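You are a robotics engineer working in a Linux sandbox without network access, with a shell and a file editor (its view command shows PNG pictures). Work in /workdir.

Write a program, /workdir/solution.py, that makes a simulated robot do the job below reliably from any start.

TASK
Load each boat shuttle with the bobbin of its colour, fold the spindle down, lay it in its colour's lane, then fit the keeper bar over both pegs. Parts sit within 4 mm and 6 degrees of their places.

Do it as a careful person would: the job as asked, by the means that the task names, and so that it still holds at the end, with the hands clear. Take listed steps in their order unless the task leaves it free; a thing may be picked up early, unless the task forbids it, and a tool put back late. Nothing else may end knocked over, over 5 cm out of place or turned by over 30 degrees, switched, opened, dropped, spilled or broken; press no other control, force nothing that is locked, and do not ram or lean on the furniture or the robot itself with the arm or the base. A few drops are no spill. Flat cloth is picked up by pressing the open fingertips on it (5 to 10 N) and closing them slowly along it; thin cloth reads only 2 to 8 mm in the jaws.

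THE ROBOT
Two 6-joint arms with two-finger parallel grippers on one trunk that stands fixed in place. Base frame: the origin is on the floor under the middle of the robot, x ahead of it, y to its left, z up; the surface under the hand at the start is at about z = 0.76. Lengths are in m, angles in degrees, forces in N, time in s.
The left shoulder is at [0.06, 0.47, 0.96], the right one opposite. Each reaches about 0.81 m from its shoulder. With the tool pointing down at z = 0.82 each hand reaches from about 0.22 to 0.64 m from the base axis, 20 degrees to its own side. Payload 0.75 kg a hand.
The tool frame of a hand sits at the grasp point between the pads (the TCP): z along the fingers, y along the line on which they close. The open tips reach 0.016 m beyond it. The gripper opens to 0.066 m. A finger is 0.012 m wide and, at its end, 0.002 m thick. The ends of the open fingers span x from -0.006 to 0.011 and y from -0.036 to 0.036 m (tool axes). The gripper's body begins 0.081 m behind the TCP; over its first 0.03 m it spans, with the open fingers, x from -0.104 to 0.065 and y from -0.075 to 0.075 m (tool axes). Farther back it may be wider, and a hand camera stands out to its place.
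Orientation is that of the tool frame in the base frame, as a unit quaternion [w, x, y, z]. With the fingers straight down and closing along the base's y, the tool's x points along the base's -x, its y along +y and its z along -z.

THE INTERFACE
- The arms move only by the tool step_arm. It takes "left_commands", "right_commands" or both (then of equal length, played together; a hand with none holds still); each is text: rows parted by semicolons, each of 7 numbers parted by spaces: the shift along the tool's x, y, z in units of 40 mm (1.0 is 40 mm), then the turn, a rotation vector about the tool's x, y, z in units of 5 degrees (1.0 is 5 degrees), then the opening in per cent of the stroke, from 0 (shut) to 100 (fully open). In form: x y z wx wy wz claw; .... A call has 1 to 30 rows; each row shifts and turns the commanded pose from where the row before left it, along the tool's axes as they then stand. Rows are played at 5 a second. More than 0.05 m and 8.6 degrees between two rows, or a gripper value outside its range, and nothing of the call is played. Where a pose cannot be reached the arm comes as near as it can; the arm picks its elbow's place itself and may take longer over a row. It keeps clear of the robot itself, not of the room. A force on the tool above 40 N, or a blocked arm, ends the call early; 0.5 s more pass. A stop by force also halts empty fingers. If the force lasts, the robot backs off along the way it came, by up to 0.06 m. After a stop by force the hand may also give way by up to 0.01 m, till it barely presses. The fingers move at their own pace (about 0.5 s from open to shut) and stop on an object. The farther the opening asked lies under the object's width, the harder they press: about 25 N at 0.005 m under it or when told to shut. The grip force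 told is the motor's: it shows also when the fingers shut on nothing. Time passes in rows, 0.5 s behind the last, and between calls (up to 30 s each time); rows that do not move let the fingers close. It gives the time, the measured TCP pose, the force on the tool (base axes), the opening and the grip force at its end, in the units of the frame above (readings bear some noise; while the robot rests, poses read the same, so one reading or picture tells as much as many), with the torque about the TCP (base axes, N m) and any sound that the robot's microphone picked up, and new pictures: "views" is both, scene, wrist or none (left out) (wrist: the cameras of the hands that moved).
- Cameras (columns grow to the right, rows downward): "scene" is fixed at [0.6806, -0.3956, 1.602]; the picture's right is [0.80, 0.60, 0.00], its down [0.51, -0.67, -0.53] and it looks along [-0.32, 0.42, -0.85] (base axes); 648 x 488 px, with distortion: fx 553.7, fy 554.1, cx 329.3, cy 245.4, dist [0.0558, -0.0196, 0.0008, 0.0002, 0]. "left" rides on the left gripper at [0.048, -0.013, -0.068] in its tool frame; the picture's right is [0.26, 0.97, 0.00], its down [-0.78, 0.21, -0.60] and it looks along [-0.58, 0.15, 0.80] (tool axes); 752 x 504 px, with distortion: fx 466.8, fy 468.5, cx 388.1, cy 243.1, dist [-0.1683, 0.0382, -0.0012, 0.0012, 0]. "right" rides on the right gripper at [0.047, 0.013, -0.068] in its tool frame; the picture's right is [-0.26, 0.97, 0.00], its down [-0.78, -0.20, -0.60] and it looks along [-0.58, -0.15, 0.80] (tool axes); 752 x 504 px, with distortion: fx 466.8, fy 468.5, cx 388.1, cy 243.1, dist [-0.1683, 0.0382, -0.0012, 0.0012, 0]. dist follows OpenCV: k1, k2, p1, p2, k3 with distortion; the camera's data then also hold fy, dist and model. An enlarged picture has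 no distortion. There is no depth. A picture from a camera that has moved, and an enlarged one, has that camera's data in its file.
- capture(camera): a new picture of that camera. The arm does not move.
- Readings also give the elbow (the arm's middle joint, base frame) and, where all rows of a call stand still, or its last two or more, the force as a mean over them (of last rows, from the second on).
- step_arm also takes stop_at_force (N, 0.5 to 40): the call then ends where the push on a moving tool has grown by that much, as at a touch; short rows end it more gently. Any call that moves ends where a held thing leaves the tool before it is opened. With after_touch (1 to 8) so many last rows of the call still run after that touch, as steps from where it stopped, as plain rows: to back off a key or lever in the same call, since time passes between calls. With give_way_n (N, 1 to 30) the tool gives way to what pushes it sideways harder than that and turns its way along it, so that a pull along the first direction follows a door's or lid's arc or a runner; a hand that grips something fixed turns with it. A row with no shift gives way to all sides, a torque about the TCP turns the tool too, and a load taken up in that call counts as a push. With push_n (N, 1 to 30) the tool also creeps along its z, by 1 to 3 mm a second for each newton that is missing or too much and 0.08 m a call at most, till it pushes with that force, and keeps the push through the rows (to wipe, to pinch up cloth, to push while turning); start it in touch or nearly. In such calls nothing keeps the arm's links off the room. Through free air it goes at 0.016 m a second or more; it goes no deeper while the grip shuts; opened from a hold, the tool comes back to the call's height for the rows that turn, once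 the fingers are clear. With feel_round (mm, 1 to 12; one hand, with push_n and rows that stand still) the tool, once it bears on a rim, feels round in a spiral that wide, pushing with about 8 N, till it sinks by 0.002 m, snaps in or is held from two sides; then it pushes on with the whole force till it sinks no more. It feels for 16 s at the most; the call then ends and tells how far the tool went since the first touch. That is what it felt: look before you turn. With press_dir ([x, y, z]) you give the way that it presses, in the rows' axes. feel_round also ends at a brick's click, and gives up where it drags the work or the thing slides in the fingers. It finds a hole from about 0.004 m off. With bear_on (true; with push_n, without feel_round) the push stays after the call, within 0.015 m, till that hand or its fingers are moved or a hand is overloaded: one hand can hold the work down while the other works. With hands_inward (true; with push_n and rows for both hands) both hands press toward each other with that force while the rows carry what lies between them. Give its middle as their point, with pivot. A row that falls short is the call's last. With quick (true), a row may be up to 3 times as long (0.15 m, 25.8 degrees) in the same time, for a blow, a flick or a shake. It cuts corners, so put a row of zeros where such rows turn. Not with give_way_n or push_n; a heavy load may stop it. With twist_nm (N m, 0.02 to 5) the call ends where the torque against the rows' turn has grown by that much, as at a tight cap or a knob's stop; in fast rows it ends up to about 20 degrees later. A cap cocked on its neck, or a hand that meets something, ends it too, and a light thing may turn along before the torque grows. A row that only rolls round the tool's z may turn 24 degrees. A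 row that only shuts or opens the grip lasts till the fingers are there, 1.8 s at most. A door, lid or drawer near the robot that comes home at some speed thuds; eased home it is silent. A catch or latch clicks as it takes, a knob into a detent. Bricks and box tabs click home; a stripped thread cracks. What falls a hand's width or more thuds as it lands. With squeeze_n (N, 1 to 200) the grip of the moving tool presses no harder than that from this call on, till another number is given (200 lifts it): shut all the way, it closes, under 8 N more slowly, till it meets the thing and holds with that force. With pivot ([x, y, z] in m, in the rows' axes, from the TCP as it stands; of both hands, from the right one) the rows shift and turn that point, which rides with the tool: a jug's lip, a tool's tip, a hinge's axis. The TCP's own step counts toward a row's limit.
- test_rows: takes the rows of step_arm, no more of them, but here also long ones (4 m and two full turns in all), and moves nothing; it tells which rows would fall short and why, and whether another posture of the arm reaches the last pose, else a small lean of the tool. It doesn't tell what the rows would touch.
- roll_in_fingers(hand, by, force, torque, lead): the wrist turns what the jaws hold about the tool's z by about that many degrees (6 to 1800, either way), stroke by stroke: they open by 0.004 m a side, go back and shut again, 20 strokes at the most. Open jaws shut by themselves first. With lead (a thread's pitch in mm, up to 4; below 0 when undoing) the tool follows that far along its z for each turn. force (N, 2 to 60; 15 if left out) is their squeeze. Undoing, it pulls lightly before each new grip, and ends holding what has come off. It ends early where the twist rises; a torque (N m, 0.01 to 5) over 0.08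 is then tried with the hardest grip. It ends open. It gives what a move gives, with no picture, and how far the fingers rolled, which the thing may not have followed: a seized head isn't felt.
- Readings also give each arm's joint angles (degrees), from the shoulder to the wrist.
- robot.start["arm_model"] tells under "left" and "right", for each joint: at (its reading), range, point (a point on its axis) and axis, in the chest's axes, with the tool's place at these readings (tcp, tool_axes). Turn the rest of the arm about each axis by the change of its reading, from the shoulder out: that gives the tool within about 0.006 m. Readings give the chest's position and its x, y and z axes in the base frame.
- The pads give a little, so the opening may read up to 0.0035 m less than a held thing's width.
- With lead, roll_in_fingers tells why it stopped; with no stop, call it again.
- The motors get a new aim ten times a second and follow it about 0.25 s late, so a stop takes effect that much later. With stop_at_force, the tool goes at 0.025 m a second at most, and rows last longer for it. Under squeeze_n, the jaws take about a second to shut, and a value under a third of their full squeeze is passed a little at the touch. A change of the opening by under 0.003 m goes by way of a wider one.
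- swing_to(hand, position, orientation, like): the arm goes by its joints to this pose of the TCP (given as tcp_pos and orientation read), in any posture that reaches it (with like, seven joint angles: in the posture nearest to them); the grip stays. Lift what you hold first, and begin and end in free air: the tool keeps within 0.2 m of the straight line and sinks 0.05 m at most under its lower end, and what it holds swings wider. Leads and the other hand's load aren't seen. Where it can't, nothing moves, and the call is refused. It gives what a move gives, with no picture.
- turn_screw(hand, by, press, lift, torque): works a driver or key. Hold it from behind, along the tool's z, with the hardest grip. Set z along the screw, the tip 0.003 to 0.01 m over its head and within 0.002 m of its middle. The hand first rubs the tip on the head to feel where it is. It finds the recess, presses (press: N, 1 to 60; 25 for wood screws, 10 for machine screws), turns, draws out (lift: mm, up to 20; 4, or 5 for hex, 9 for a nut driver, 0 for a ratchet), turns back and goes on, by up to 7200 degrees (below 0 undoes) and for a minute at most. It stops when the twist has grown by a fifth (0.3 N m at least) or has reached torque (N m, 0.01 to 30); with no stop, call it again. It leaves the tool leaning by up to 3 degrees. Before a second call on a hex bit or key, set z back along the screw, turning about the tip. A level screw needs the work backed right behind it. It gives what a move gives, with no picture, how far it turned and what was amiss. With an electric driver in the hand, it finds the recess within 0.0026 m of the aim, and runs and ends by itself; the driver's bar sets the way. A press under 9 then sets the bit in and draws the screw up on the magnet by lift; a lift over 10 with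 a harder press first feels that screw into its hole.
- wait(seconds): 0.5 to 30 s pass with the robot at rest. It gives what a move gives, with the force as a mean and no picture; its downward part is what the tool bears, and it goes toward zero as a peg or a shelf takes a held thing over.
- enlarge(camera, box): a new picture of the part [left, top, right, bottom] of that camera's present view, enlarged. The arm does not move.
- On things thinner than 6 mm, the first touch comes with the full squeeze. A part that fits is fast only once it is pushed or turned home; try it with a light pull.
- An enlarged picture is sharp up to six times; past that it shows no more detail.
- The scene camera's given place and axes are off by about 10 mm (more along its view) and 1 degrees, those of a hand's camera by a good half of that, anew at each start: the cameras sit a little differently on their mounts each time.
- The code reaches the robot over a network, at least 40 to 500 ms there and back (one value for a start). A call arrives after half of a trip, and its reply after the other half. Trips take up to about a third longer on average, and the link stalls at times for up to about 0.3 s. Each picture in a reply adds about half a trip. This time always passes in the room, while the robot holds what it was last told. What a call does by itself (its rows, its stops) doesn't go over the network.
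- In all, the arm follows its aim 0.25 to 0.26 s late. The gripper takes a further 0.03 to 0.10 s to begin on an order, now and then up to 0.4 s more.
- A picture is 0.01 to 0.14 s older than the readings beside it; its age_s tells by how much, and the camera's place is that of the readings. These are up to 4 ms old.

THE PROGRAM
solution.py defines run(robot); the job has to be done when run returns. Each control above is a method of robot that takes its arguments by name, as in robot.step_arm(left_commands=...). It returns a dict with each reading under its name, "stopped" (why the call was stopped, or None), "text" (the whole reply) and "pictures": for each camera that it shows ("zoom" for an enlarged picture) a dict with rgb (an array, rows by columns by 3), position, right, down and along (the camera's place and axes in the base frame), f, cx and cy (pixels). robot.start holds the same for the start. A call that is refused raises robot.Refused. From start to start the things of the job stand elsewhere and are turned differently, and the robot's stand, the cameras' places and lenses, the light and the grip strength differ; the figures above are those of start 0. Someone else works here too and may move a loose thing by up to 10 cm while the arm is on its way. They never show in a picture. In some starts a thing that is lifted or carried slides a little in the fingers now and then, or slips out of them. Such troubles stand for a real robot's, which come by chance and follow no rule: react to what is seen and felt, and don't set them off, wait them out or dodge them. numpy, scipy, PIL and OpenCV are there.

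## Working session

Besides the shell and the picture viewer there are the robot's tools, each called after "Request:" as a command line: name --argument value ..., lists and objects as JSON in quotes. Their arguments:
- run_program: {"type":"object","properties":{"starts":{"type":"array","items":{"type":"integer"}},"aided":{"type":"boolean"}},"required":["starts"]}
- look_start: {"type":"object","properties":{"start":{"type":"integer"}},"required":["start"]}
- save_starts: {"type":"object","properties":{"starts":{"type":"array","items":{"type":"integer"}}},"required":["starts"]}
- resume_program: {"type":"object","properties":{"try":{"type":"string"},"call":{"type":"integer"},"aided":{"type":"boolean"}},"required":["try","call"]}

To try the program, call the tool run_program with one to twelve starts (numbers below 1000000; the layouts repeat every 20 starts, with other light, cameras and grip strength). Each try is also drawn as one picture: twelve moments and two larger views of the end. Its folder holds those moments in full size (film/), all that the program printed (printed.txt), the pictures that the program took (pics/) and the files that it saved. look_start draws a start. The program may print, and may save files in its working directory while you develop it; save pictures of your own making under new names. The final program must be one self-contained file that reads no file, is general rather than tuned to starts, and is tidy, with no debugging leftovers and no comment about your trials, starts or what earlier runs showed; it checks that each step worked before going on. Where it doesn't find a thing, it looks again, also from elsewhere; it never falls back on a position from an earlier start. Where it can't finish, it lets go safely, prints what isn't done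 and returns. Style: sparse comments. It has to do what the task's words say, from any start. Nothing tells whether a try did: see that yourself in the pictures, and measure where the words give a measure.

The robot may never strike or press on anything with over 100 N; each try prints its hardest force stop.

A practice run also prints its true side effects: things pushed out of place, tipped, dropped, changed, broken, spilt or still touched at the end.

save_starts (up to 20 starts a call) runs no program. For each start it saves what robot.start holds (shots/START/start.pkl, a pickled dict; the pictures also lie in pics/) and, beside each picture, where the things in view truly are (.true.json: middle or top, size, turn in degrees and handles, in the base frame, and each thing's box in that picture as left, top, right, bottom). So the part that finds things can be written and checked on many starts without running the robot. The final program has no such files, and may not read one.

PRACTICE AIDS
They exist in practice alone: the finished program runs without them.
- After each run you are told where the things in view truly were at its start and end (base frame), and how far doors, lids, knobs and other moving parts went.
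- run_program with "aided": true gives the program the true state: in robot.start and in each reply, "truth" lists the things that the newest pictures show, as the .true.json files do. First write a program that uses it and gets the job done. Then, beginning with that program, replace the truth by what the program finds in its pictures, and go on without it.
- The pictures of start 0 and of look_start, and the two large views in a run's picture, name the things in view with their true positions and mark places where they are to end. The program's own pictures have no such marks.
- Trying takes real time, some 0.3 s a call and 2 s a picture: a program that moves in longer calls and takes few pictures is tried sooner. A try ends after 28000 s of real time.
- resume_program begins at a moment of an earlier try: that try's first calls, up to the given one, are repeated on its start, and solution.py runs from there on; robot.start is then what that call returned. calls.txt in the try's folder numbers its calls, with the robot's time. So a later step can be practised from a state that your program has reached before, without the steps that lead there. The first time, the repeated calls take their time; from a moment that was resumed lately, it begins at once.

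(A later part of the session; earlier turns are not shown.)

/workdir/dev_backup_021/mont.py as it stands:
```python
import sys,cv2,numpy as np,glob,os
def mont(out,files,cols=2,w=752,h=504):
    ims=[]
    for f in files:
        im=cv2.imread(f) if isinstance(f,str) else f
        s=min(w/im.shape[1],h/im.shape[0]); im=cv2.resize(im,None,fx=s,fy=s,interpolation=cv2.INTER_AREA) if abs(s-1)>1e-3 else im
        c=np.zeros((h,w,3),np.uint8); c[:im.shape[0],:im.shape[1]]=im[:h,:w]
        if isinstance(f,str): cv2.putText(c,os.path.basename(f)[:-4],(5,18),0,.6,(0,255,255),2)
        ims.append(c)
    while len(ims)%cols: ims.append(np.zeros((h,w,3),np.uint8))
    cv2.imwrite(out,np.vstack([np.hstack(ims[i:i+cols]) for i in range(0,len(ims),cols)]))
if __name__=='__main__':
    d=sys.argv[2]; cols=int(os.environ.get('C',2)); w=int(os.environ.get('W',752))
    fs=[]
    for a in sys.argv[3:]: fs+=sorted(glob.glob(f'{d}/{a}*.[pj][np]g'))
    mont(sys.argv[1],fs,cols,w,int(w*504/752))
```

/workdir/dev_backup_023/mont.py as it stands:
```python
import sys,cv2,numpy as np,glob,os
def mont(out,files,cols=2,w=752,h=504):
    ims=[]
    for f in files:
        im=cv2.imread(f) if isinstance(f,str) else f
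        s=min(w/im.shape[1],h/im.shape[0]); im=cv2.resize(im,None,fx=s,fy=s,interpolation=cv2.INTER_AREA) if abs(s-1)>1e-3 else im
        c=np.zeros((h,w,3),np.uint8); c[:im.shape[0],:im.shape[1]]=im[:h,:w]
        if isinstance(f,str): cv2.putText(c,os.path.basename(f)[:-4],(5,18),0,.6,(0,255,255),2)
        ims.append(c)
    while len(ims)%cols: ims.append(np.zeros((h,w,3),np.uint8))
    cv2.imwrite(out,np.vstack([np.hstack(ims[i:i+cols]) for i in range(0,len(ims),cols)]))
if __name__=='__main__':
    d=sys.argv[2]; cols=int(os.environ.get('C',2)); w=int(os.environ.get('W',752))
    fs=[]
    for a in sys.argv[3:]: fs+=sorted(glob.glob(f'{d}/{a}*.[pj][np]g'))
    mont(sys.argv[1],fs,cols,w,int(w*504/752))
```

View /workdir/v/a.png

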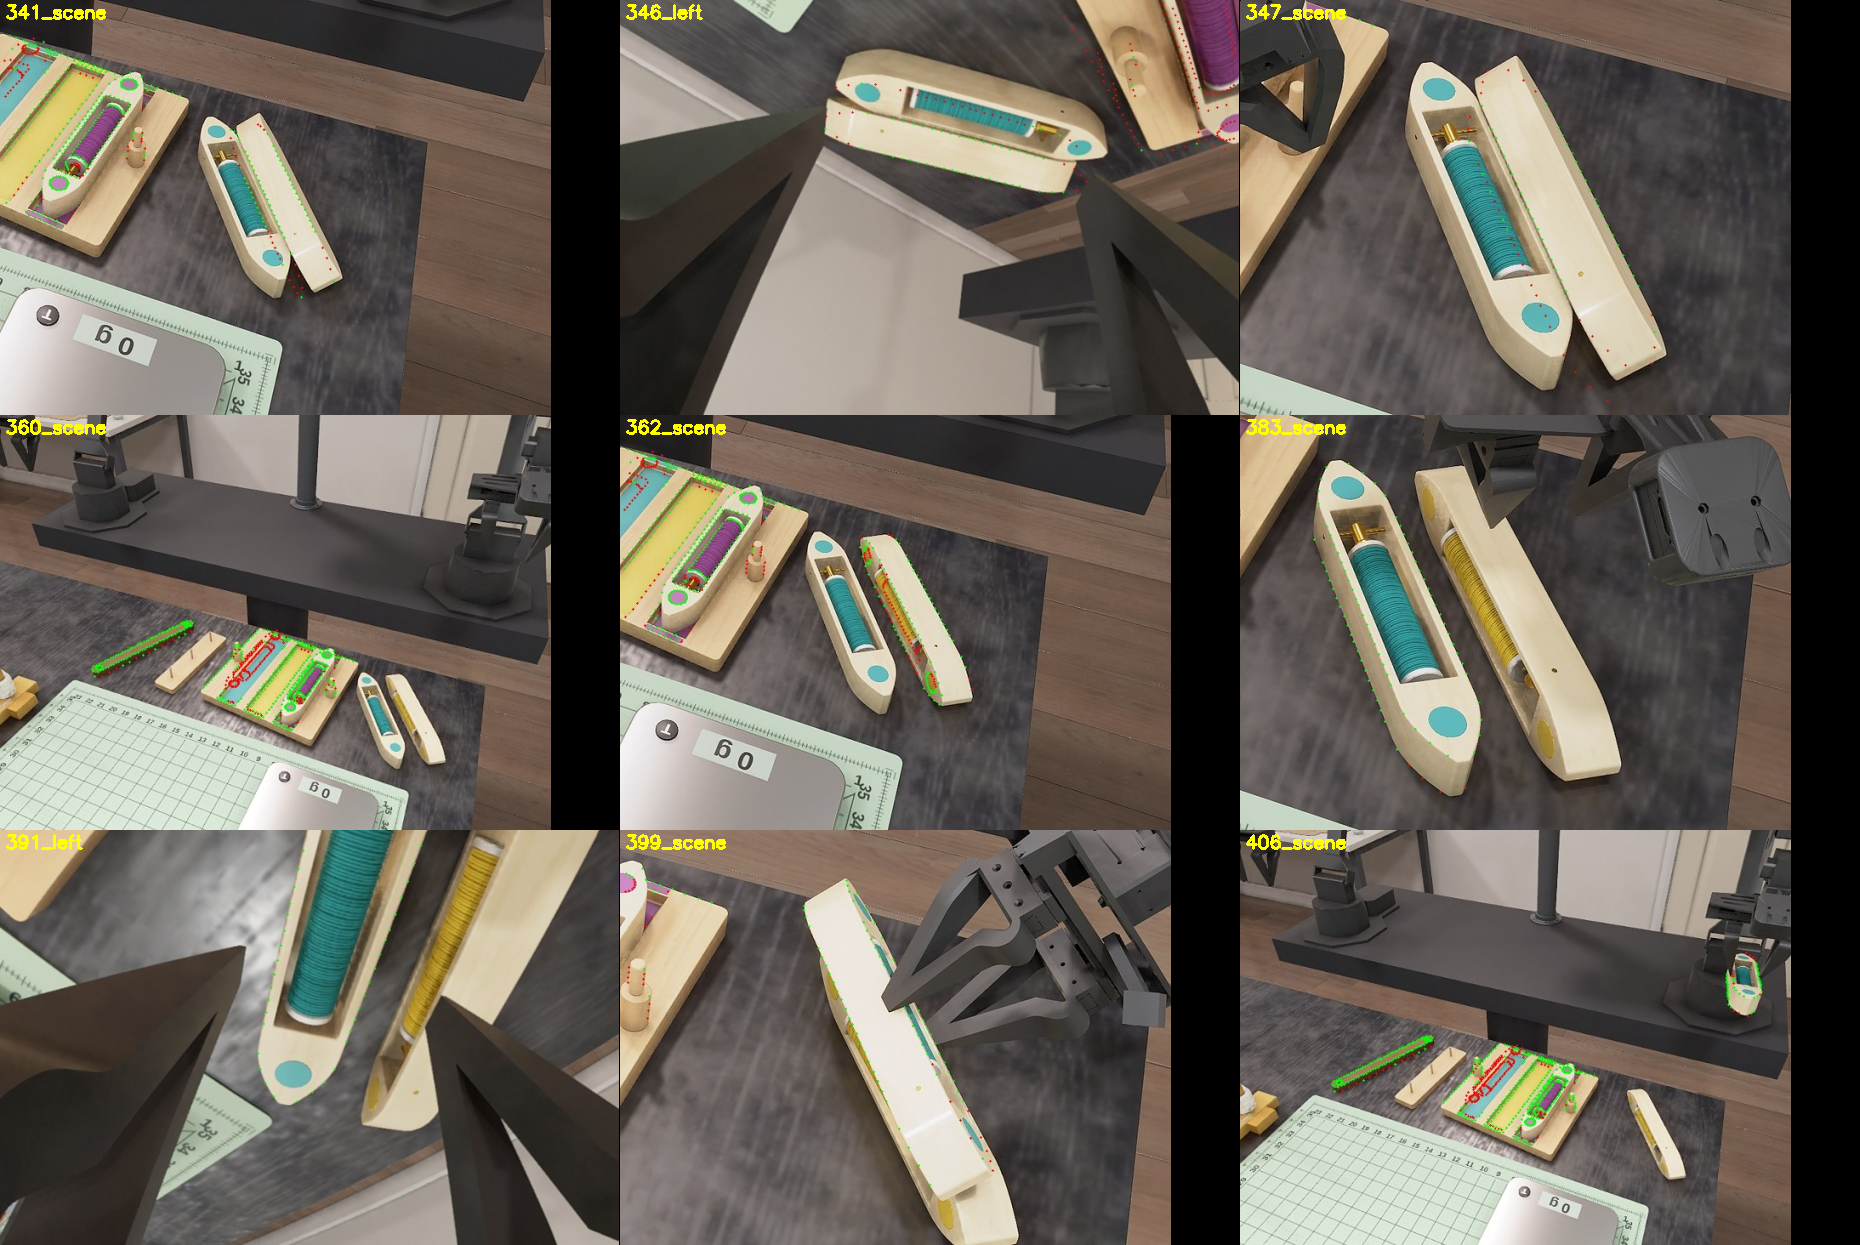

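```bash
cd /workdir && cat dev/p2_parts.py
```

```text
# ---------------------------------------------------------------- the filter

class Belief:
    """Joint covariance of all estimated frames."""

    def __init__(self):
        self.nodes = []
        self.covariance = np.zeros((0, 0))

    def enrol(self, node, spread):
        self.nodes.append(node)
        self.covariance = block_diag(self.covariance, spread)
        return slice(len(self.covariance) - 6, len(self.covariance))

    def relation(self, node, origin):
        """Pose of node seen from origin, and its change (in node's axes) with the state."""
        if origin is None:
            return node.pose, adjoint(inverse(node.pose)) @ node.sway()
        return inverse(origin.pose) @ node.pose, adjoint(inverse(node.pose)) @ (node.sway() - origin.sway())

    def spread(self, node, origin):
        change = self.relation(node, origin)[1]
        return change @ self.covariance @ change.T

    def surprise(self, node, origin, seen, weight):
        expected, change = self.relation(node, origin)
        rows, miss = weight @ change, weight @ untwist(inverse(expected) @ seen)
        return miss @ np.linalg.solve(rows @ self.covariance @ rows.T + np.eye(6), miss)

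    def observe(self, node, origin, seen, weight):
        """Iterated update with a measured pose; weight is the root of its information."""
        total = np.zeros(len(self.covariance))
        for _ in range(3):
            expected, change = self.relation(node, origin)
            rows, miss = weight @ change, weight @ untwist(inverse(expected) @ seen)
            gain = np.linalg.solve(rows @ self.covariance @ rows.T + np.eye(6), rows @ self.covariance).T
            step = gain @ (miss + rows @ total) - total
            total += step
            for other in self.nodes:
                other.correct(step[other.slot])
        kept = np.eye(len(total)) - gain @ rows
        self.covariance = kept @ self.covariance @ kept.T + gain @ gain.T + np.diag((0.04 * total) ** 2)


class Node:
    """A frame whose place on its parent is estimated."""

    def __init__(self, belief, spread, parent=None, local=np.eye(4)):
        self.belief, self.parent, self.local = belief, parent, local
        self.slot = belief.enrol(self, spread)

    @property
    def pose(self):
        return self.local if self.parent is None else self.parent.pose @ self.local

    def sway(self):
        """Twist of this frame, in the base axes, per unit of each state."""
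        change = np.zeros((6, len(self.belief.covariance))) if self.parent is None else self.parent.sway()
        change[:, self.slot] += self.own_sway()
        return change

    def own_sway(self):
        return adjoint(self.pose)

    def correct(self, error):
        self.local = self.local @ twist(error)

    def loosen(self, spread):
        self.belief.covariance[self.slot, self.slot] += spread

    def reset(self, parent, local, spread):
        self.parent, self.local = parent, local
        self.belief.covariance[self.slot] = self.belief.covariance[:, self.slot] = 0
        self.loosen(spread)

    def attach(self, parent, spread):
        """From now on the frame rides on parent."""
        mapping = np.eye(len(self.belief.covariance))
        self.local, mapping[self.slot] = self.belief.relation(self, parent)
        self.belief.covariance = mapping @ self.belief.covariance @ mapping.T
        self.parent = parent
        self.loosen(spread)

    def rides_on(self, node):
        return self is node or self.parent is not None and self.parent.rides_on(node)


# ---------------------------------------------------------------- the parts, in mm from the bottom centre

COLOURS = ("yellow", "teal", "purple")
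HALF_TURNS = (np.eye(4), spin(Z * np.pi))
CONTRASTS = {"teal": (-1, .5, .5), "purple": (.4, -1, .6), "yellow": (.3, .7, -1),
             "dark": (-.33, -.34, -.33), "white": (.1, .1, .8), "any": (0, 0, 0), "hole": (-.33, -.34, -.33)}


def ring(x, z, radius, count=24):
    angles = np.arange(count) * 2 * np.pi / count
    normals = np.c_[np.cos(angles), np.sin(angles), np.zeros(count)]
    return np.array([x, 0, z]) + radius * normals, normals, np.cross(Z, normals)


def border(centre, half_x, half_y, step=5, corner=2):
    points, normals = [], []
    for normal, distance, half in ((X, half_x, half_y), (-X, half_x, half_y), (Y, half_y, half_x), (-Y, half_y, half_x)):
        count = max(1, round(2 * (half - corner) / step))
        places = ((np.arange(count) + 0.5) / count * 2 - 1) * (half - corner)
        points.append(centre + normal * distance + np.outer(places, np.cross(Z, normal)))
        normals.append(np.tile(normal, (count, 1)))
    normals = np.concatenate(normals)
    return np.concatenate(points), normals, np.cross(Z, normals)


def flanks(x, radius, z0, z1, count, eye):
    """Outline of an upright rod as seen from the eye."""
    towards = (eye - X * x) * (1, 1, 0)
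    share = min(radius / length(towards), 0.99)
    sides = [side * np.cross(Z, unit(towards)) * np.sqrt(1 - share ** 2) + unit(towards) * share for side in (1, -1)]
    normals = np.repeat(sides, count, 0)
    heights = np.tile(np.linspace(z0, z1, count), 2)
    return X * x + np.outer(heights, Z) + radius * normals, normals, np.tile(Z, (2 * count, 1))


def facing(edge, eye):
    return np.sum(unit(eye - edge[0]) * edge[1], 1)


def lattice(xs, ys, zs):
    return np.array(list(itertools.product(xs, ys, zs)), float)


def pinch(x, depth, azimuth, tilt):
    """Grasp whose fingertips reach down to the given height on the part's middle line."""
    return shift(x, 0, depth + 6 * abs(np.sin(tilt * DEG))) @ pointing(azimuth * DEG, tilt * DEG) @ shift(z=-16)


class Part(Node):
    """edges(eye) yields (edge, what is stronger inside it, which of its points show);
    probes() yields (points, tint, weight), where a weight below zero asks for another tint;
    grasps() yields (penalty, tool pose); play is the covariance of a move that goes unnoticed.
    lying is its pose over a spot on the table, and rests are those in which it may be found."""
    lying = np.eye(4)
    rests = flips = ends = (np.eye(4),)
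    quarter, quarters = 0, (0,)
    round = holed = False
    least_share = 0.6
    free_play = doubt((6, 6, 2), (2, 1, 4))

    def __init__(self, belief, colour=None):
        super().__init__(belief, doubt(0, 0))
        self.colour = colour
        self.placed, self.missed, self.losses = False, False, 0
        self.name = f"{colour or ''} {type(self).__name__.lower()}".strip()
        self.skin = skin(self.solids)
        self.play = self.free_play

    @property
    def edge_count(self):
        eye = np.array([99, 200, 600]) @ self.lying[:3, :3]
        return sum(np.broadcast_to(shown, len(edge[0])).sum() for edge, _, shown in self.edges(eye))

    @property
    def found(self):
        return self.placed and getattr(self.parent, "found", True)

    def lose(self):
        self.placed, self.losses = False, self.losses + 1

    def lookalikes(self):
        """Moves that change the picture too little for the tints to tell."""
        return []

    def without_spin(self, pose, like):
        """A round part has no turn about its axis, so that is taken from like."""
        if not self.round:
            return pose
        least = Rotation.align_vectors([pose[:3, 2]], [like[:3, 2]])[0].as_matrix()
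        return frame(pose[:3, 3], least @ like[:3, :3])


class Beam(Part):
    """A long part. After a fall it may lie rolled over by some quarter turns.
    Within leeway of its seat, the rack leaves it no other way to rest than seated."""

    def rolled(self, angle):
        lift = np.abs([np.sin(angle * DEG), np.cos(angle * DEG)]) @ self.section / 2
        return shift(z=lift) @ spin(X * angle * DEG) @ shift(z=-self.section[1] / 2)

    lying = property(lambda self: self.rolled(90 * self.quarter))
    rests = property(lambda self: [raised(self.lying, height) for height in (self.levels if self.losses else (0,))])
    flips = property(lambda self: [inverse(self.lying) @ half @ self.lying for half in HALF_TURNS])
    width = property(lambda self: self.section[self.quarter % 2])
    height = property(lambda self: self.section[1 - self.quarter % 2])
    opening = property(lambda self: max(self.width + 12, 40))

    def toppling(self):
        """Its pose on an edge, from which it falls a quarter turn back."""
        return self.rolled(90 * self.quarter - min(np.arctan2(self.width, self.height) / DEG + 10, 54))

    def grasps(self):
        bites = [8] if self.quarter else [self.bite, 8]
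        for x, tilt, azimuth, bite in itertools.product((0, -26, 26, -50, 50), (0, -10, 10, -20, 20, -28), (0, 180), bites):
            yield (abs(tilt) / 3 + (x / 12) ** 2 + 15 * bites.index(bite),
                   inverse(self.lying) @ pinch(x, self.height - bite, azimuth, tilt))

    def own(self, points):
        """Points given over the spot that it lies on, in its own frame."""
        return carry(inverse(self.lying), points * MM) / MM

    def blank_probes(self, tint, depth, margin):
        """For a plain body: probes at a depth under its top, and others by a margin beside it."""
        along, ends = np.linspace(-0.7, 0.7, 7) * self.half, np.array([-1, 1])
        inside, outside = (self.height - depth,), (self.height - 7,)
        yield self.own(np.r_[lattice(along, ends * self.width / 4, inside), lattice(ends * (self.half - 7), (-2, 2), inside)]), tint, 1
        yield self.own(np.r_[lattice(along, ends * (self.width / 2 + margin), outside),
                             lattice(ends * (self.half + margin), (-4, 4), outside)]), tint, -1


class Shuttle(Beam):
    solids = np.array([block(-61, 51, 14.5, 18, 0, 26), block(-61, 51, -18, -14.5, 0, 26), block(-70, -61, -18, 18, 0, 26),
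                       block(51, 70, -18, 18, 0, 26), block(-61, 51, -14.5, 14.5, 0, 4),
                       taper(70, 18, 95, 5, 26), taper(-95, 5, -70, 18, 26)])
    half, section, bite = 95, (36, 26), 15
    levels, quarters, leeway = (0, 15), (0, 1, 2), (4, 4, 3.5)
    hinge = shift(-52, 0, 16)

    def edges(self, eye):
        deck_shows = unit(eye - 26 * Z)[2] > 0.2
        for x in (-74, 74):
            yield ring(x, 26.4, 8.1), self.colour, deck_shows
        yield border((-5.05, 0, 26), 55.25, 14), "dark", deck_shows and not self.quarter
        xs = np.r_[np.arange(2, 55, 6), 66, 75, 83, 91]
        widths = np.r_[np.full(9, 17.9), 17.5, 15.05, 11.3, 6]
        slopes = np.r_[np.zeros(9), .16, .37, .56, .72]
        for end, side, z in itertools.product((1, -1), (1, -1), (26, 0) if self.quarter else (26,)):
            normals = unit(np.c_[end * slopes, np.full(len(xs), side), 0 * xs])
            edge = np.c_[end * xs, side * widths, np.full(len(xs), z)], normals, np.cross(Z, normals)
            front = facing(edge, eye)
            yield edge, "any", (front > 0.03) | ((eye[2] - z) * (z - 13) > 0) if self.quarter else front < -0.03

    def probes(self):
        if self.quarter:
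            yield from self.blank_probes("pale", 0, 9)
            yield self.own(lattice((-77, -71, 71, 77), (-3, 3), (self.height,))), self.colour, -1
            return
        for x in (-74, 74):
            yield np.r_[ring(x, 26, 2, 2)[0], ring(x, 26, 5.5, 6)[0]], self.colour, 1
            yield ring(x, 26, 11, 8)[0], self.colour, -0.7
        yield np.r_[lattice((-88, -63, 57, 88), (0,), (26,)), lattice((-45, -15, 15, 45), (-16, 16), (26,))], "wood", 0.7


class Spindle(Part):
    """Its frame lies in the hinge, with z along the rod. A bobbin that has slid outwards leaves it propped on the deck."""
    solids = np.array([post(0, 2, 10, 98)])
    free_play = doubt(0.05, (0.05, 12, 0.05))
    tip, collar, propped, least_share = 98, 12, 79, 0.85

    @property
    def angle(self):
        """Degrees from upright; 90 is folded down."""
        return turn_vector(self.local[:3, :3])[1] / DEG

    def seats(self):
        return [shift(z=self.collar) @ spin(Z * azimuth * DEG) for azimuth in range(0, 360, 20)]

    def set_angle(self, angle, spread):
        self.reset(self.parent, Shuttle.hinge @ spin(Y * angle * DEG), doubt(0.05, (0.05, spread, 0.05)))

    def lookalikes(self, angles=np.arange(0, 55, 2.5)):
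        return [spin(Y * (angle - self.angle) * DEG) for angle in angles]

    def edges(self, eye):
        yield flanks(0, 1.95, 18, 92, 24, eye), "any", True

    def probes(self):
        return []


class Bobbin(Part):
    solids = np.array([post(0, 10, 0, 84)])
    rests = property(lambda self: [shift(z=11)] + [shift(z=z) @ spin(Y * np.pi / 2) for z in (10.5, 25) if self.losses])
    round = True
    free_play, threaded_play = doubt(4, (4, 4, 0)), doubt((0.5, 0.5, 3), (0.5, 0.5, 0))
    ends = np.eye(4), shift(z=84) @ spin(Y * np.pi)
    width = 20
    opening = property(lambda self: 44 if abs(self.pose[2, 2]) > 0.7 else 33)
    off_collar = property(lambda self: self.local[2, 3] / MM - Spindle.collar)

    def lookalikes(self):
        swings = self.parent.lookalikes(range(0, 91, 10)) if isinstance(self.parent, Spindle) else []
        return [inverse(self.local) @ swing @ self.local @ shift(z=slide) for swing in swings for slide in (0, 7, 14)]

    def grasps(self):
        """Near either end, with the fingers slanting towards the other."""
        for tilt, azimuth, short in itertools.product((20, 30, 40, 50, 60, 70), range(0, 360, 20), (4, 10, 13)):
            grasp = shift(z=62) @ pointing(azimuth * DEG, tilt * DEG) @ shift(z=-short)
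            for end in self.ends:
                yield (tilt - 20) / 4 + short - 4, end @ grasp

    def edges(self, eye):
        yield flanks(0, 10.2, 8, 76, 18, eye), self.colour, True
        for end, outwards in ((0, -1), (84, 1)):
            slant = unit(eye - Z * end)[2] * outwards
            rim, neck = ring(0, end - 0.15 * outwards, 10.3, 32), ring(0, end - 3.65 * outwards, 10.2, 32)
            front = facing(rim, eye)
            if slant > 0.15:
                yield rim, "white", front < -0.1
                yield neck, "not " + self.colour, front > 0.15
            else:
                yield neck, self.colour, front > 0.15
            if slant > 0.6:
                yield ring(0, end - 1.55 * outwards, 2.9, 12), "dark", True

    def probes(self):
        yield lattice((7,), (-6.5, 0, 6.5), (10, 25, 42, 59, 72)), self.colour, 1
        yield lattice((0,), (-14, 14), (10, 25, 42, 59, 74)), self.colour, -0.8
        yield np.r_[lattice((-5, 5), (-5, 5), (84,)), lattice((11,), (-3, 3), (-3,))], self.colour, -1
        yield lattice((-5, 5), (-5, 5), (84,)), "white", 0.8


class Rack(Part):
    lanes = {"purple": -56, "yellow": 0, "teal": 56}
    pegs = (-97, 97)
    free_play = doubt((6, 6, 0.5), (0.3, 0.3, 3))
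    floor, shoulder = 10, 39
    margins = lattice((-100, -85, 85, 100), (-90, -50, 50, 90), (17,))
    solids = np.array([block(-110, 110, -104, 104, 0, 16.5)]
                      + [post(x, *size) for x in pegs for size in ((8, 17, 39), (4, 39, 59))])

    def seats(self, part):
        """Where a shuttle or the bar belongs, either way round."""
        seat = shift(self.lanes[part.colour], 0, self.floor) @ spin(Z * np.pi / 2) if part.colour else shift(z=self.shoulder)
        return [seat @ half for half in HALF_TURNS]

    def edges(self, eye):
        for colour, x in self.lanes.items():
            for y in (-100.5, 100.5):
                yield border((x, y, 17.3), 18, 2.5), colour, True
            rim = border((x, 0, 17), 19, 96.2, 8, 4)
            yield rim, "dark", facing(rim, eye) < -0.2
            felt, normals, tangents = border((x, 0, 10.3), 15.9, 93.1, 8, 5)
            covered = np.sum((eye - felt) * normals, 1) * 6.7 / max(eye[2] - 10.3, 1) - 3.1
            yield (felt - normals * np.maximum(covered, 0)[:, None], normals, tangents), colour, True
        outline = border((0, 0, 17), 110, 104, 8, 7)
        yield outline, "any", facing(outline, eye) < -0.03
        for x in self.pegs:
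            yield flanks(x, 7.9, 20, 36, 4, eye), "any", True
            yield flanks(x, 3.9, 44, 55, 4, eye), "any", True

    def probes(self):
        laid = [node.colour for node in self.belief.nodes if node.parent is self and isinstance(node, Shuttle)]
        for colour, x in self.lanes.items():
            felt, dots = lattice((x - 9, x + 9), (-85, -40, 0, 40, 85), (12,)), lattice((x - 3, x + 3), (-77, -71, 71, 77), (36,))
            yield dots if colour in laid else felt, colour, 1
            yield lattice((x - 13, x + 13), (-100.5, 100.5), (17,)), colour, 1
            yield np.r_[lattice((x - 23, x + 23), (-80, 80), (17,)), lattice((x,), (-108, 108), (17,))], colour, -1
        yield lattice((-104, -82, -28, 28, 82, 104), (-97, -45, 45, 97), (17,)), "wood", 0.7


class Bar(Beam):
    solids = np.array([block(-110, 110, -10, 10, 0, 14)])
    half, section, bite, holed = 110, (20, 14), 11, True
    levels, quarters, leeway = (0, 18, 36), (0, 1), (9, 7, 7)
    threaded_play = doubt(0.8, (1.5, 0.4, 0.4))

    def lookalikes(self):
        heights = (0,) if self.parent is None else (-4, 0, 4)
        return [] if isinstance(self.parent, Rack) else [shift(x, 0, z) for x in (-6, -3, 0, 3, 6) for z in heights]

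    def edges(self, eye):
        for x, z in itertools.product(Rack.pegs, (0, 14)):
            yield ring(x, z, 4.9, 16), "hole", unit(eye - (x, 0, z))[2] * np.sign(z - 7) > 0.2 and not isinstance(self.parent, Rack)
        for z, step, least in ((self.height - 0.2, 5, -1), (0.2, 14, 0.15)):
            points, *directions = border((0, 0, z), 110, self.width / 2, step, 4)
            edge = self.own(points), *(directions @ self.lying[:3, :3])
            yield edge, "any", facing(edge, eye) > least

    def probes(self):
        return self.blank_probes("brown", 4, 16)
```

```bash
cd /workdir && cat dev/p3_view.py; sed -n '/^24[0-9] /,/^26[6] /p' runs/027_start118/log.txt | cut -c1-200 | head -50; C=3 W=620 python3 dev/mont.py v/a.png runs/027_start118/ov 245 248 253 255 263 266
```

```text
# ---------------------------------------------------------------- pictures

TINTS = ("teal", "purple", "yellow", "wood", "pale", "brown", "white")


def camera_pose(picture):
    axes = np.transpose([picture["right"], picture["down"], picture["along"]])
    return frame(picture["position"], Rotation.from_matrix(axes).as_matrix())


def tint_maps(hsv, tan):
    """How well each pixel has each of the TINTS, from -1 to 1. The hulls are paler than tan, the rack's saturation."""
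    hue, saturation, value = cv2.split(hsv)
    lit = ramp(value, 0.04, 0.1)

    def tint(hues, saturations):
        return np.interp(hue, hues, (0, 1, 1, 0)) * np.interp(saturation, saturations, (0, 1, 1, 0)) * lit

    glare = ramp(value, .86, .94)
    burnt = ramp(saturation, .1, .05) * glare
    maps = (tint((155, 167, 192, 205), (.14, .26, 1, 2)),
            tint((275, 292, 330, 345), (.12, .22, 1, 2)),
            np.maximum(tint((37, 43, 60, 70), (.36, .5, 1, 2)), tint((48, 52, 62, 70), (.18, .28, 1, 2)) * glare),
            np.maximum(tint((24, 30, 50, 60), (.05, .13, .55, .7)) * ramp(value, .15, .3), burnt),
            np.maximum(tint((28, 34, 66, 80), (.02, .06, tan - .1, tan - .04)) * ramp(value, .3, .45), burnt),
            tint((5, 14, 28, 33), (.18, .3, 1, 2)),
            ramp(saturation, .25, .15) * ramp(value, .35, .5))
    return np.array([cv2.GaussianBlur(2 * m - 1, (0, 0), 1) for m in maps], np.float32)


class View:
    """A picture. Poses are given in its camera's frame."""

    def __init__(self, picture, camera, arm_solids, tan=0.35, cast=1):
        self.rgb = picture["rgb"].astype(np.float32) / 255
        self.camera = camera
        self.focal = np.array([picture["f"], picture.get("fy", picture["f"])])
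        self.centre = np.array([picture["cx"], picture["cy"]])
        self.distortion = picture.get("dist", np.zeros(5))
        self.is_close = camera.parent is not None or not np.any(self.distortion)
        self.size = np.array(self.rgb.shape[1::-1])
        balanced = np.minimum(self.rgb / cast ** (1 - 0.6 * self.rgb), 1)
        self.hsv = cv2.cvtColor(cv2.GaussianBlur(balanced, (0, 0), 0.8), cv2.COLOR_RGB2HSV)
        self.tints = tint_maps(self.hsv, tan)
        pixels = lattice(range(0, self.size[0], 12), range(0, self.size[1], 12), (0,))[:, :2]
        rays = carry(camera.pose, self.rays(pixels) * 3)
        covered = hidden(camera.pose[:3, 3], rays, arm_solids).reshape(-1, -(-self.size[1] // 12)).T
        self.tints *= 1 - cv2.resize(covered.astype(np.float32), self.size)

    def project(self, points):
        k1, k2, p1, p2, _ = self.distortion
        x, y = (np.clip(points[..., k] / np.maximum(points[..., 2], MM), -1.5, 1.5) for k in (0, 1))
        r = x * x + y * y
        gain = 1 + r * (k1 + r * k2)
        return np.stack([x * gain + 2 * p1 * x * y + p2 * (r + 2 * x * x),
                         y * gain + 2 * p2 * x * y + p1 * (r + 2 * y * y)], -1) * self.focal + self.centre

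    def rays(self, pixels):
        rays = np.c_[(pixels - self.centre) / self.focal, np.ones(len(pixels))]
        for _ in range(6):
            rays[:, :2] += (pixels - self.project(rays)) / self.focal
        return rays

    def shows(self, points):
        pixels = self.project(points)
        return (points[:, 2] > 20 * MM) & (pixels > 4).all(1) & (pixels < self.size - 5).all(1)

    def sample(self, image, points):
        columns, rows = self.project(points[self.shows(points)]).astype(int).T
        return image[rows, columns]

    def cast(self):
        """The colour cast, as the grey table shows it, against the light for which the tints are set."""
        table = lattice(np.linspace(0.29, 0.52, 40), np.linspace(-0.45, 0.5, 160), (TABLE,))
        colours = self.sample(self.rgb, carry(inverse(self.camera.pose), table))
        greys = colours[(colours.max(1) < 0.5) & (colours.min(1) > 0.55 * colours.max(1))]
        return np.float32(np.median([np.ones(3), *(greys / greys.mean(1, keepdims=True) / (1.03, 1, 0.97))], 0))

    def likeness(self, part, poses, solids=NOTHING):
        """How well the tints agree with the part at each pose, up to 1; but for what the solids hide of the first."""
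        groups = list(part.probes())
        if not groups:
            return np.ones(len(poses))
        points = np.concatenate([g[0] for g in groups]) * MM
        tints = np.concatenate([[TINTS.index(g[1])] * len(g[0]) for g in groups])
        weights = np.concatenate([[g[2]] * len(g[0]) for g in groups])
        axes, origins = poses[:, :3, :3], poses[:, :3, 3]
        if part.round:
            side = unit(np.cross(origins, axes[:, :, 2]))
            axes = np.stack([np.cross(side, axes[:, :, 2]), side, axes[:, :, 2]], 2)
        places = points @ axes.transpose(0, 2, 1) + origins[:, None]
        pixels = np.rint(self.project(places)).astype(int)
        inside = np.clip(pixels, 0, self.size - 1)
        values = self.tints[tints, inside[..., 1], inside[..., 0]] * (inside == pixels).all(2)
        return values @ (weights * ~hidden(np.zeros(3), places[0], solids)) / np.abs(weights).sum()

    def sift(self, part, poses, spread, count):
        """The likeliest few distinct poses, after climbing from the best of those given."""
        if not len(poses):
            return []
        poses = poses[np.argsort(-self.likeness(part, poses))[:60]]
        for scale in (1, 0.6, 0.35, 0.2):
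            steps = DICE.multivariate_normal(np.zeros(6), spread * scale ** 2, (len(poses), 40))
            steps[:, 0] = 0
            trials = poses[:, None] @ twists(steps.reshape(-1, 6)).reshape(len(poses), -1, 4, 4)
            scores = self.likeness(part, trials.reshape(-1, 4, 4)).reshape(len(poses), -1)
            poses = trials[np.arange(len(poses)), scores.argmax(1)]
        chosen = []
        for pose in poses[np.argsort(-scores.max(1))]:
            if all(length(pose[:3, 3] - other[:3, 3]) > 6 * MM for other in chosen):
                chosen.append(pose)
        return chosen[:count]

    def scatter(self, part, rest, count=25000):
        """Poses, resting like rest, that put some probe of the part on some pixel of that probe's tint.
        A lost part is sought round the place where it was lost, more widely each time."""
        groups = [g for g in part.probes() if g[2] == 1]
        eye, poses = self.camera.pose[:3, 3], [np.zeros((0, 4, 4))]
        for points, tint, _ in groups:
            rays = self.rays(DICE.permutation(np.argwhere(self.tints[TINTS.index(tint)] > 0))[:count, ::-1]) @ self.camera.pose[:3, :3].T
            rays /= np.maximum(-rays[:, 2:], 1e-6)
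            spots = (eye + rays * (eye[2] - TABLE - 20 * MM))[:, :2]
            rays = rays[(np.abs(spots - (0.48, 0.1)) < (0.25, 0.62)).all(1) & (length(spots - part.pose[:2, 3]) < (0.45 * part.losses or 2))]
            if len(rays):
                share = count // len(groups)
                trials = twists(np.outer(DICE.uniform(-np.pi, np.pi, share), np.r_[0, 0, 0, Z])) @ rest
                offsets = np.einsum("nij,nj->ni", trials[:, :3, :3], DICE.choice(points, share) * MM)
                trials[:, :3, 3] = eye + DICE.choice(rays, share) * (eye[2] - TABLE - rest[2, 3] - offsets[:, 2:]) - offsets
                poses.append(trials)
        return inverse(self.camera.pose) @ np.concatenate(poses)

    def outline(self, part, pose, solids):
        """Points, normals, tangents and contrasts of the part's edges that show, and which are of holes."""
        rows = []
        for edge, contrast, shown in part.edges(inverse(pose)[:3, 3] / MM):
            weights = np.array(CONTRASTS[contrast.split()[-1]]) * (-1 if " " in contrast else 1)
            rows.append(np.c_[edge[0] * MM, edge[1], edge[2], np.tile([*weights, contrast == "hole"], (len(edge[0]), 1))][
                np.broadcast_to(shown, len(edge[0]))])
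        rows = np.concatenate(rows)
        points = carry(pose, rows[:, :3])
        return np.split(rows[self.shows(points) & ~hidden(np.zeros(3), points, solids)], (3, 6, 9, 12), 1)

    def trace(self, pose, outline, reach):
        """Looks across each edge point for the real edge: its place, its normal and whether it is there."""
        points, normals, tangents, contrasts, _ = outline
        pixels = self.project(carry(pose, points))
        along = unit(self.project(carry(pose, points + 1e-4 * tangents)) - pixels)
        across = along[:, ::-1] * (1, -1)
        across *= np.sign(np.sum((self.project(carry(pose, points + 1e-4 * normals)) - pixels) * across, 1))[:, None]
        steps = np.arange(-reach - 3, reach + 3.01, 0.5)
        grid = (pixels[:, None, None] + steps[:, None, None] * across[:, None, None]
                + np.arange(-2, 3)[:, None] * along[:, None, None]).astype(np.float32)
        samples = cv2.remap(self.rgb, grid.reshape(len(points), -1, 2), None, cv2.INTER_CUBIC,
                            borderMode=cv2.BORDER_REPLICATE)
        slopes = -2 * gaussian_filter1d(samples.reshape(*grid.shape[:3], 3).mean(2), 1.6, axis=1, order=1)
        strength = np.where(contrasts.any(1)[:, None], np.sum(slopes * contrasts[:, None], 2), 0.58 * length(slopes))
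        peaks = (strength >= np.roll(strength, 1, 1)) & (strength > np.roll(strength, -1, 1)) & (np.abs(steps) <= reach)
        best = np.where(peaks, strength * np.exp(-0.8 * (steps / reach) ** 2), -1).argmax(1).clip(1, len(steps) - 2)
        before, peak, after = (strength[np.arange(len(points)), best + k] for k in (-1, 0, 1))
        offsets = steps[best] + 0.25 * (before - after) / np.minimum(before - 2 * peak + after, -1e-9)
        return pixels + offsets[:, None] * across, across, peaks[np.arange(len(points)), best] & (peak > 0.01)

    def fit(self, part, guess, spread, solids, span=4):
        """Pulls the part's edges onto those in the picture, from up to span mm away."""
        error, prior = np.zeros(6), np.linalg.inv(spread)
        scale = self.focal[0] * MM / max(length(guess[:3, 3]), 0.08)
        for distance in [d for d in (18, 15, 12, 10, 8, 6.5, 5, 4, 3, 2, 1.2, 0.7, 0.7) if d <= span]:
            reach = max((distance + 0.4) * scale, min(4, 1.4 + 0.85 * distance))
            pose = guess @ twist(error)
            outline = self.outline(part, pose, solids)
            points = outline[0]
            if len(points) < 16:
                return Sighting(pose)
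            pixels, across, there = self.trace(pose, outline, reach)
            for _ in range(3):
                pose = guess @ twist(error)
                misses = np.sum((pixels - self.project(carry(pose, points + 1e-5 * np.r_[[0 * X], np.eye(3)][:, None])))
                                * across, 2)
                pulls = (misses[0] - misses[1:]).T / 1e-5
                change = np.c_[pulls, np.cross(points, pulls)]
                weights = there / (1 + (misses[0] / (0.25 * reach)) ** 2) / (0.25 * reach) ** 2 * min(1, 40 / len(points))
                information = change.T @ (change * weights[:, None])
                error += np.linalg.solve(information + prior, change.T @ (weights * misses[0]) - prior @ error)
        hits = there & (np.abs(misses[0]) < 0.35 * reach)
        return Sighting(guess @ twist(error), information, hits.sum(), len(hits), hits[outline[4][:, 0] > 0])


class Sighting:
    """A fitted pose, with how many of the part's edge points were met."""

    def __init__(self, pose, information=np.zeros((6, 6)), hits=0, points=0, holes=()):
        self.pose, self.hits = pose, hits
        self.holed = sum(holes) >= max(10, 0.6 * len(holes))
        self.share, self.score = hits / max(points, 1), hits - points / 2
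        floor = doubt(0.12, 0.06) + block_diag(np.outer(*[inverse(pose)[:3, 3] * 0.002] * 2), np.zeros((3, 3)))
        values, vectors = np.linalg.eigh(np.linalg.solve(np.eye(6) + information @ floor, information))
        self.weight = np.sqrt(np.maximum(values, 0))[:, None] * vectors.T
241   369   pic scene ra[157/173 x1 0.5mm 0.1d] MISS:yesh
242   372   pic left  hid:ra MISS:yesh
242   372 SETBACK lay the yellow shuttle slipped out of the fingers
242   372 recover
245   380   pic scene ra[211/244 x12 0.9mm 0.1d] tesh[127/127 x13 0.9mm 0.4d] push[109/126 x18 1.0mm 0.5d] tebo[43/48 x11 0.8mm 0.1d] ba[124/136 x6 0.8mm 0.0d] MISS:yesh hid:yebo MISS:pubo
245   380 lay yellow shuttle
246   380   pic scene ra[225/243 x1 0.3mm 0.1d]
247   380   pic scene  MISS:yesh
248   380 OVERTURNED yellow shuttle 1
248   380   pic scene yesh[62/77 x4NEW 13.2mm 15.5d]
248   380 SETBACK lay the yellow shuttle lies overturned
248   380 recover
249   380   pic scene ra[208/233 x10 0.8mm 0.1d] yesh[76/78 x28 10.9mm 4.9d] tesh[127/127 x9 0.8mm 0.4d] push[107/108 x11 0.7mm 0.4d] tebo[43/48 x6 0.6mm 0.1d] pubo[32/51 x8 0.7mm 0.3d] ba[127/136 x3 
249   380 turn_up yellow shuttle
251   400   pic left  hid:yesh
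253   412   pic left  hid:yesh
255   421   pic scene  hid:yesh
256   421   pic scene  MISS:yesh
257   421   pic scene  MISS:yesh
258   421   pic scene  MISS:yesh
259   421   pic scene  MISS:yesh
260   421   pic scene  MISS:yesh
261   421   pic scene  MISS:yesh
262   421   pic scene  MISS:yesh
263   421 OVERTURNED yellow shuttle 2
263   421   pic scene yesh[52/52 x0NEW 3.9mm 0.8d]
263   421 pick left yellow shuttle rack
265   475   pic scene yesh[44/44 x1 2.6mm 0.4d]
266   478   pic left yesh[25/26 x0 3.3mm 0.4d]
```

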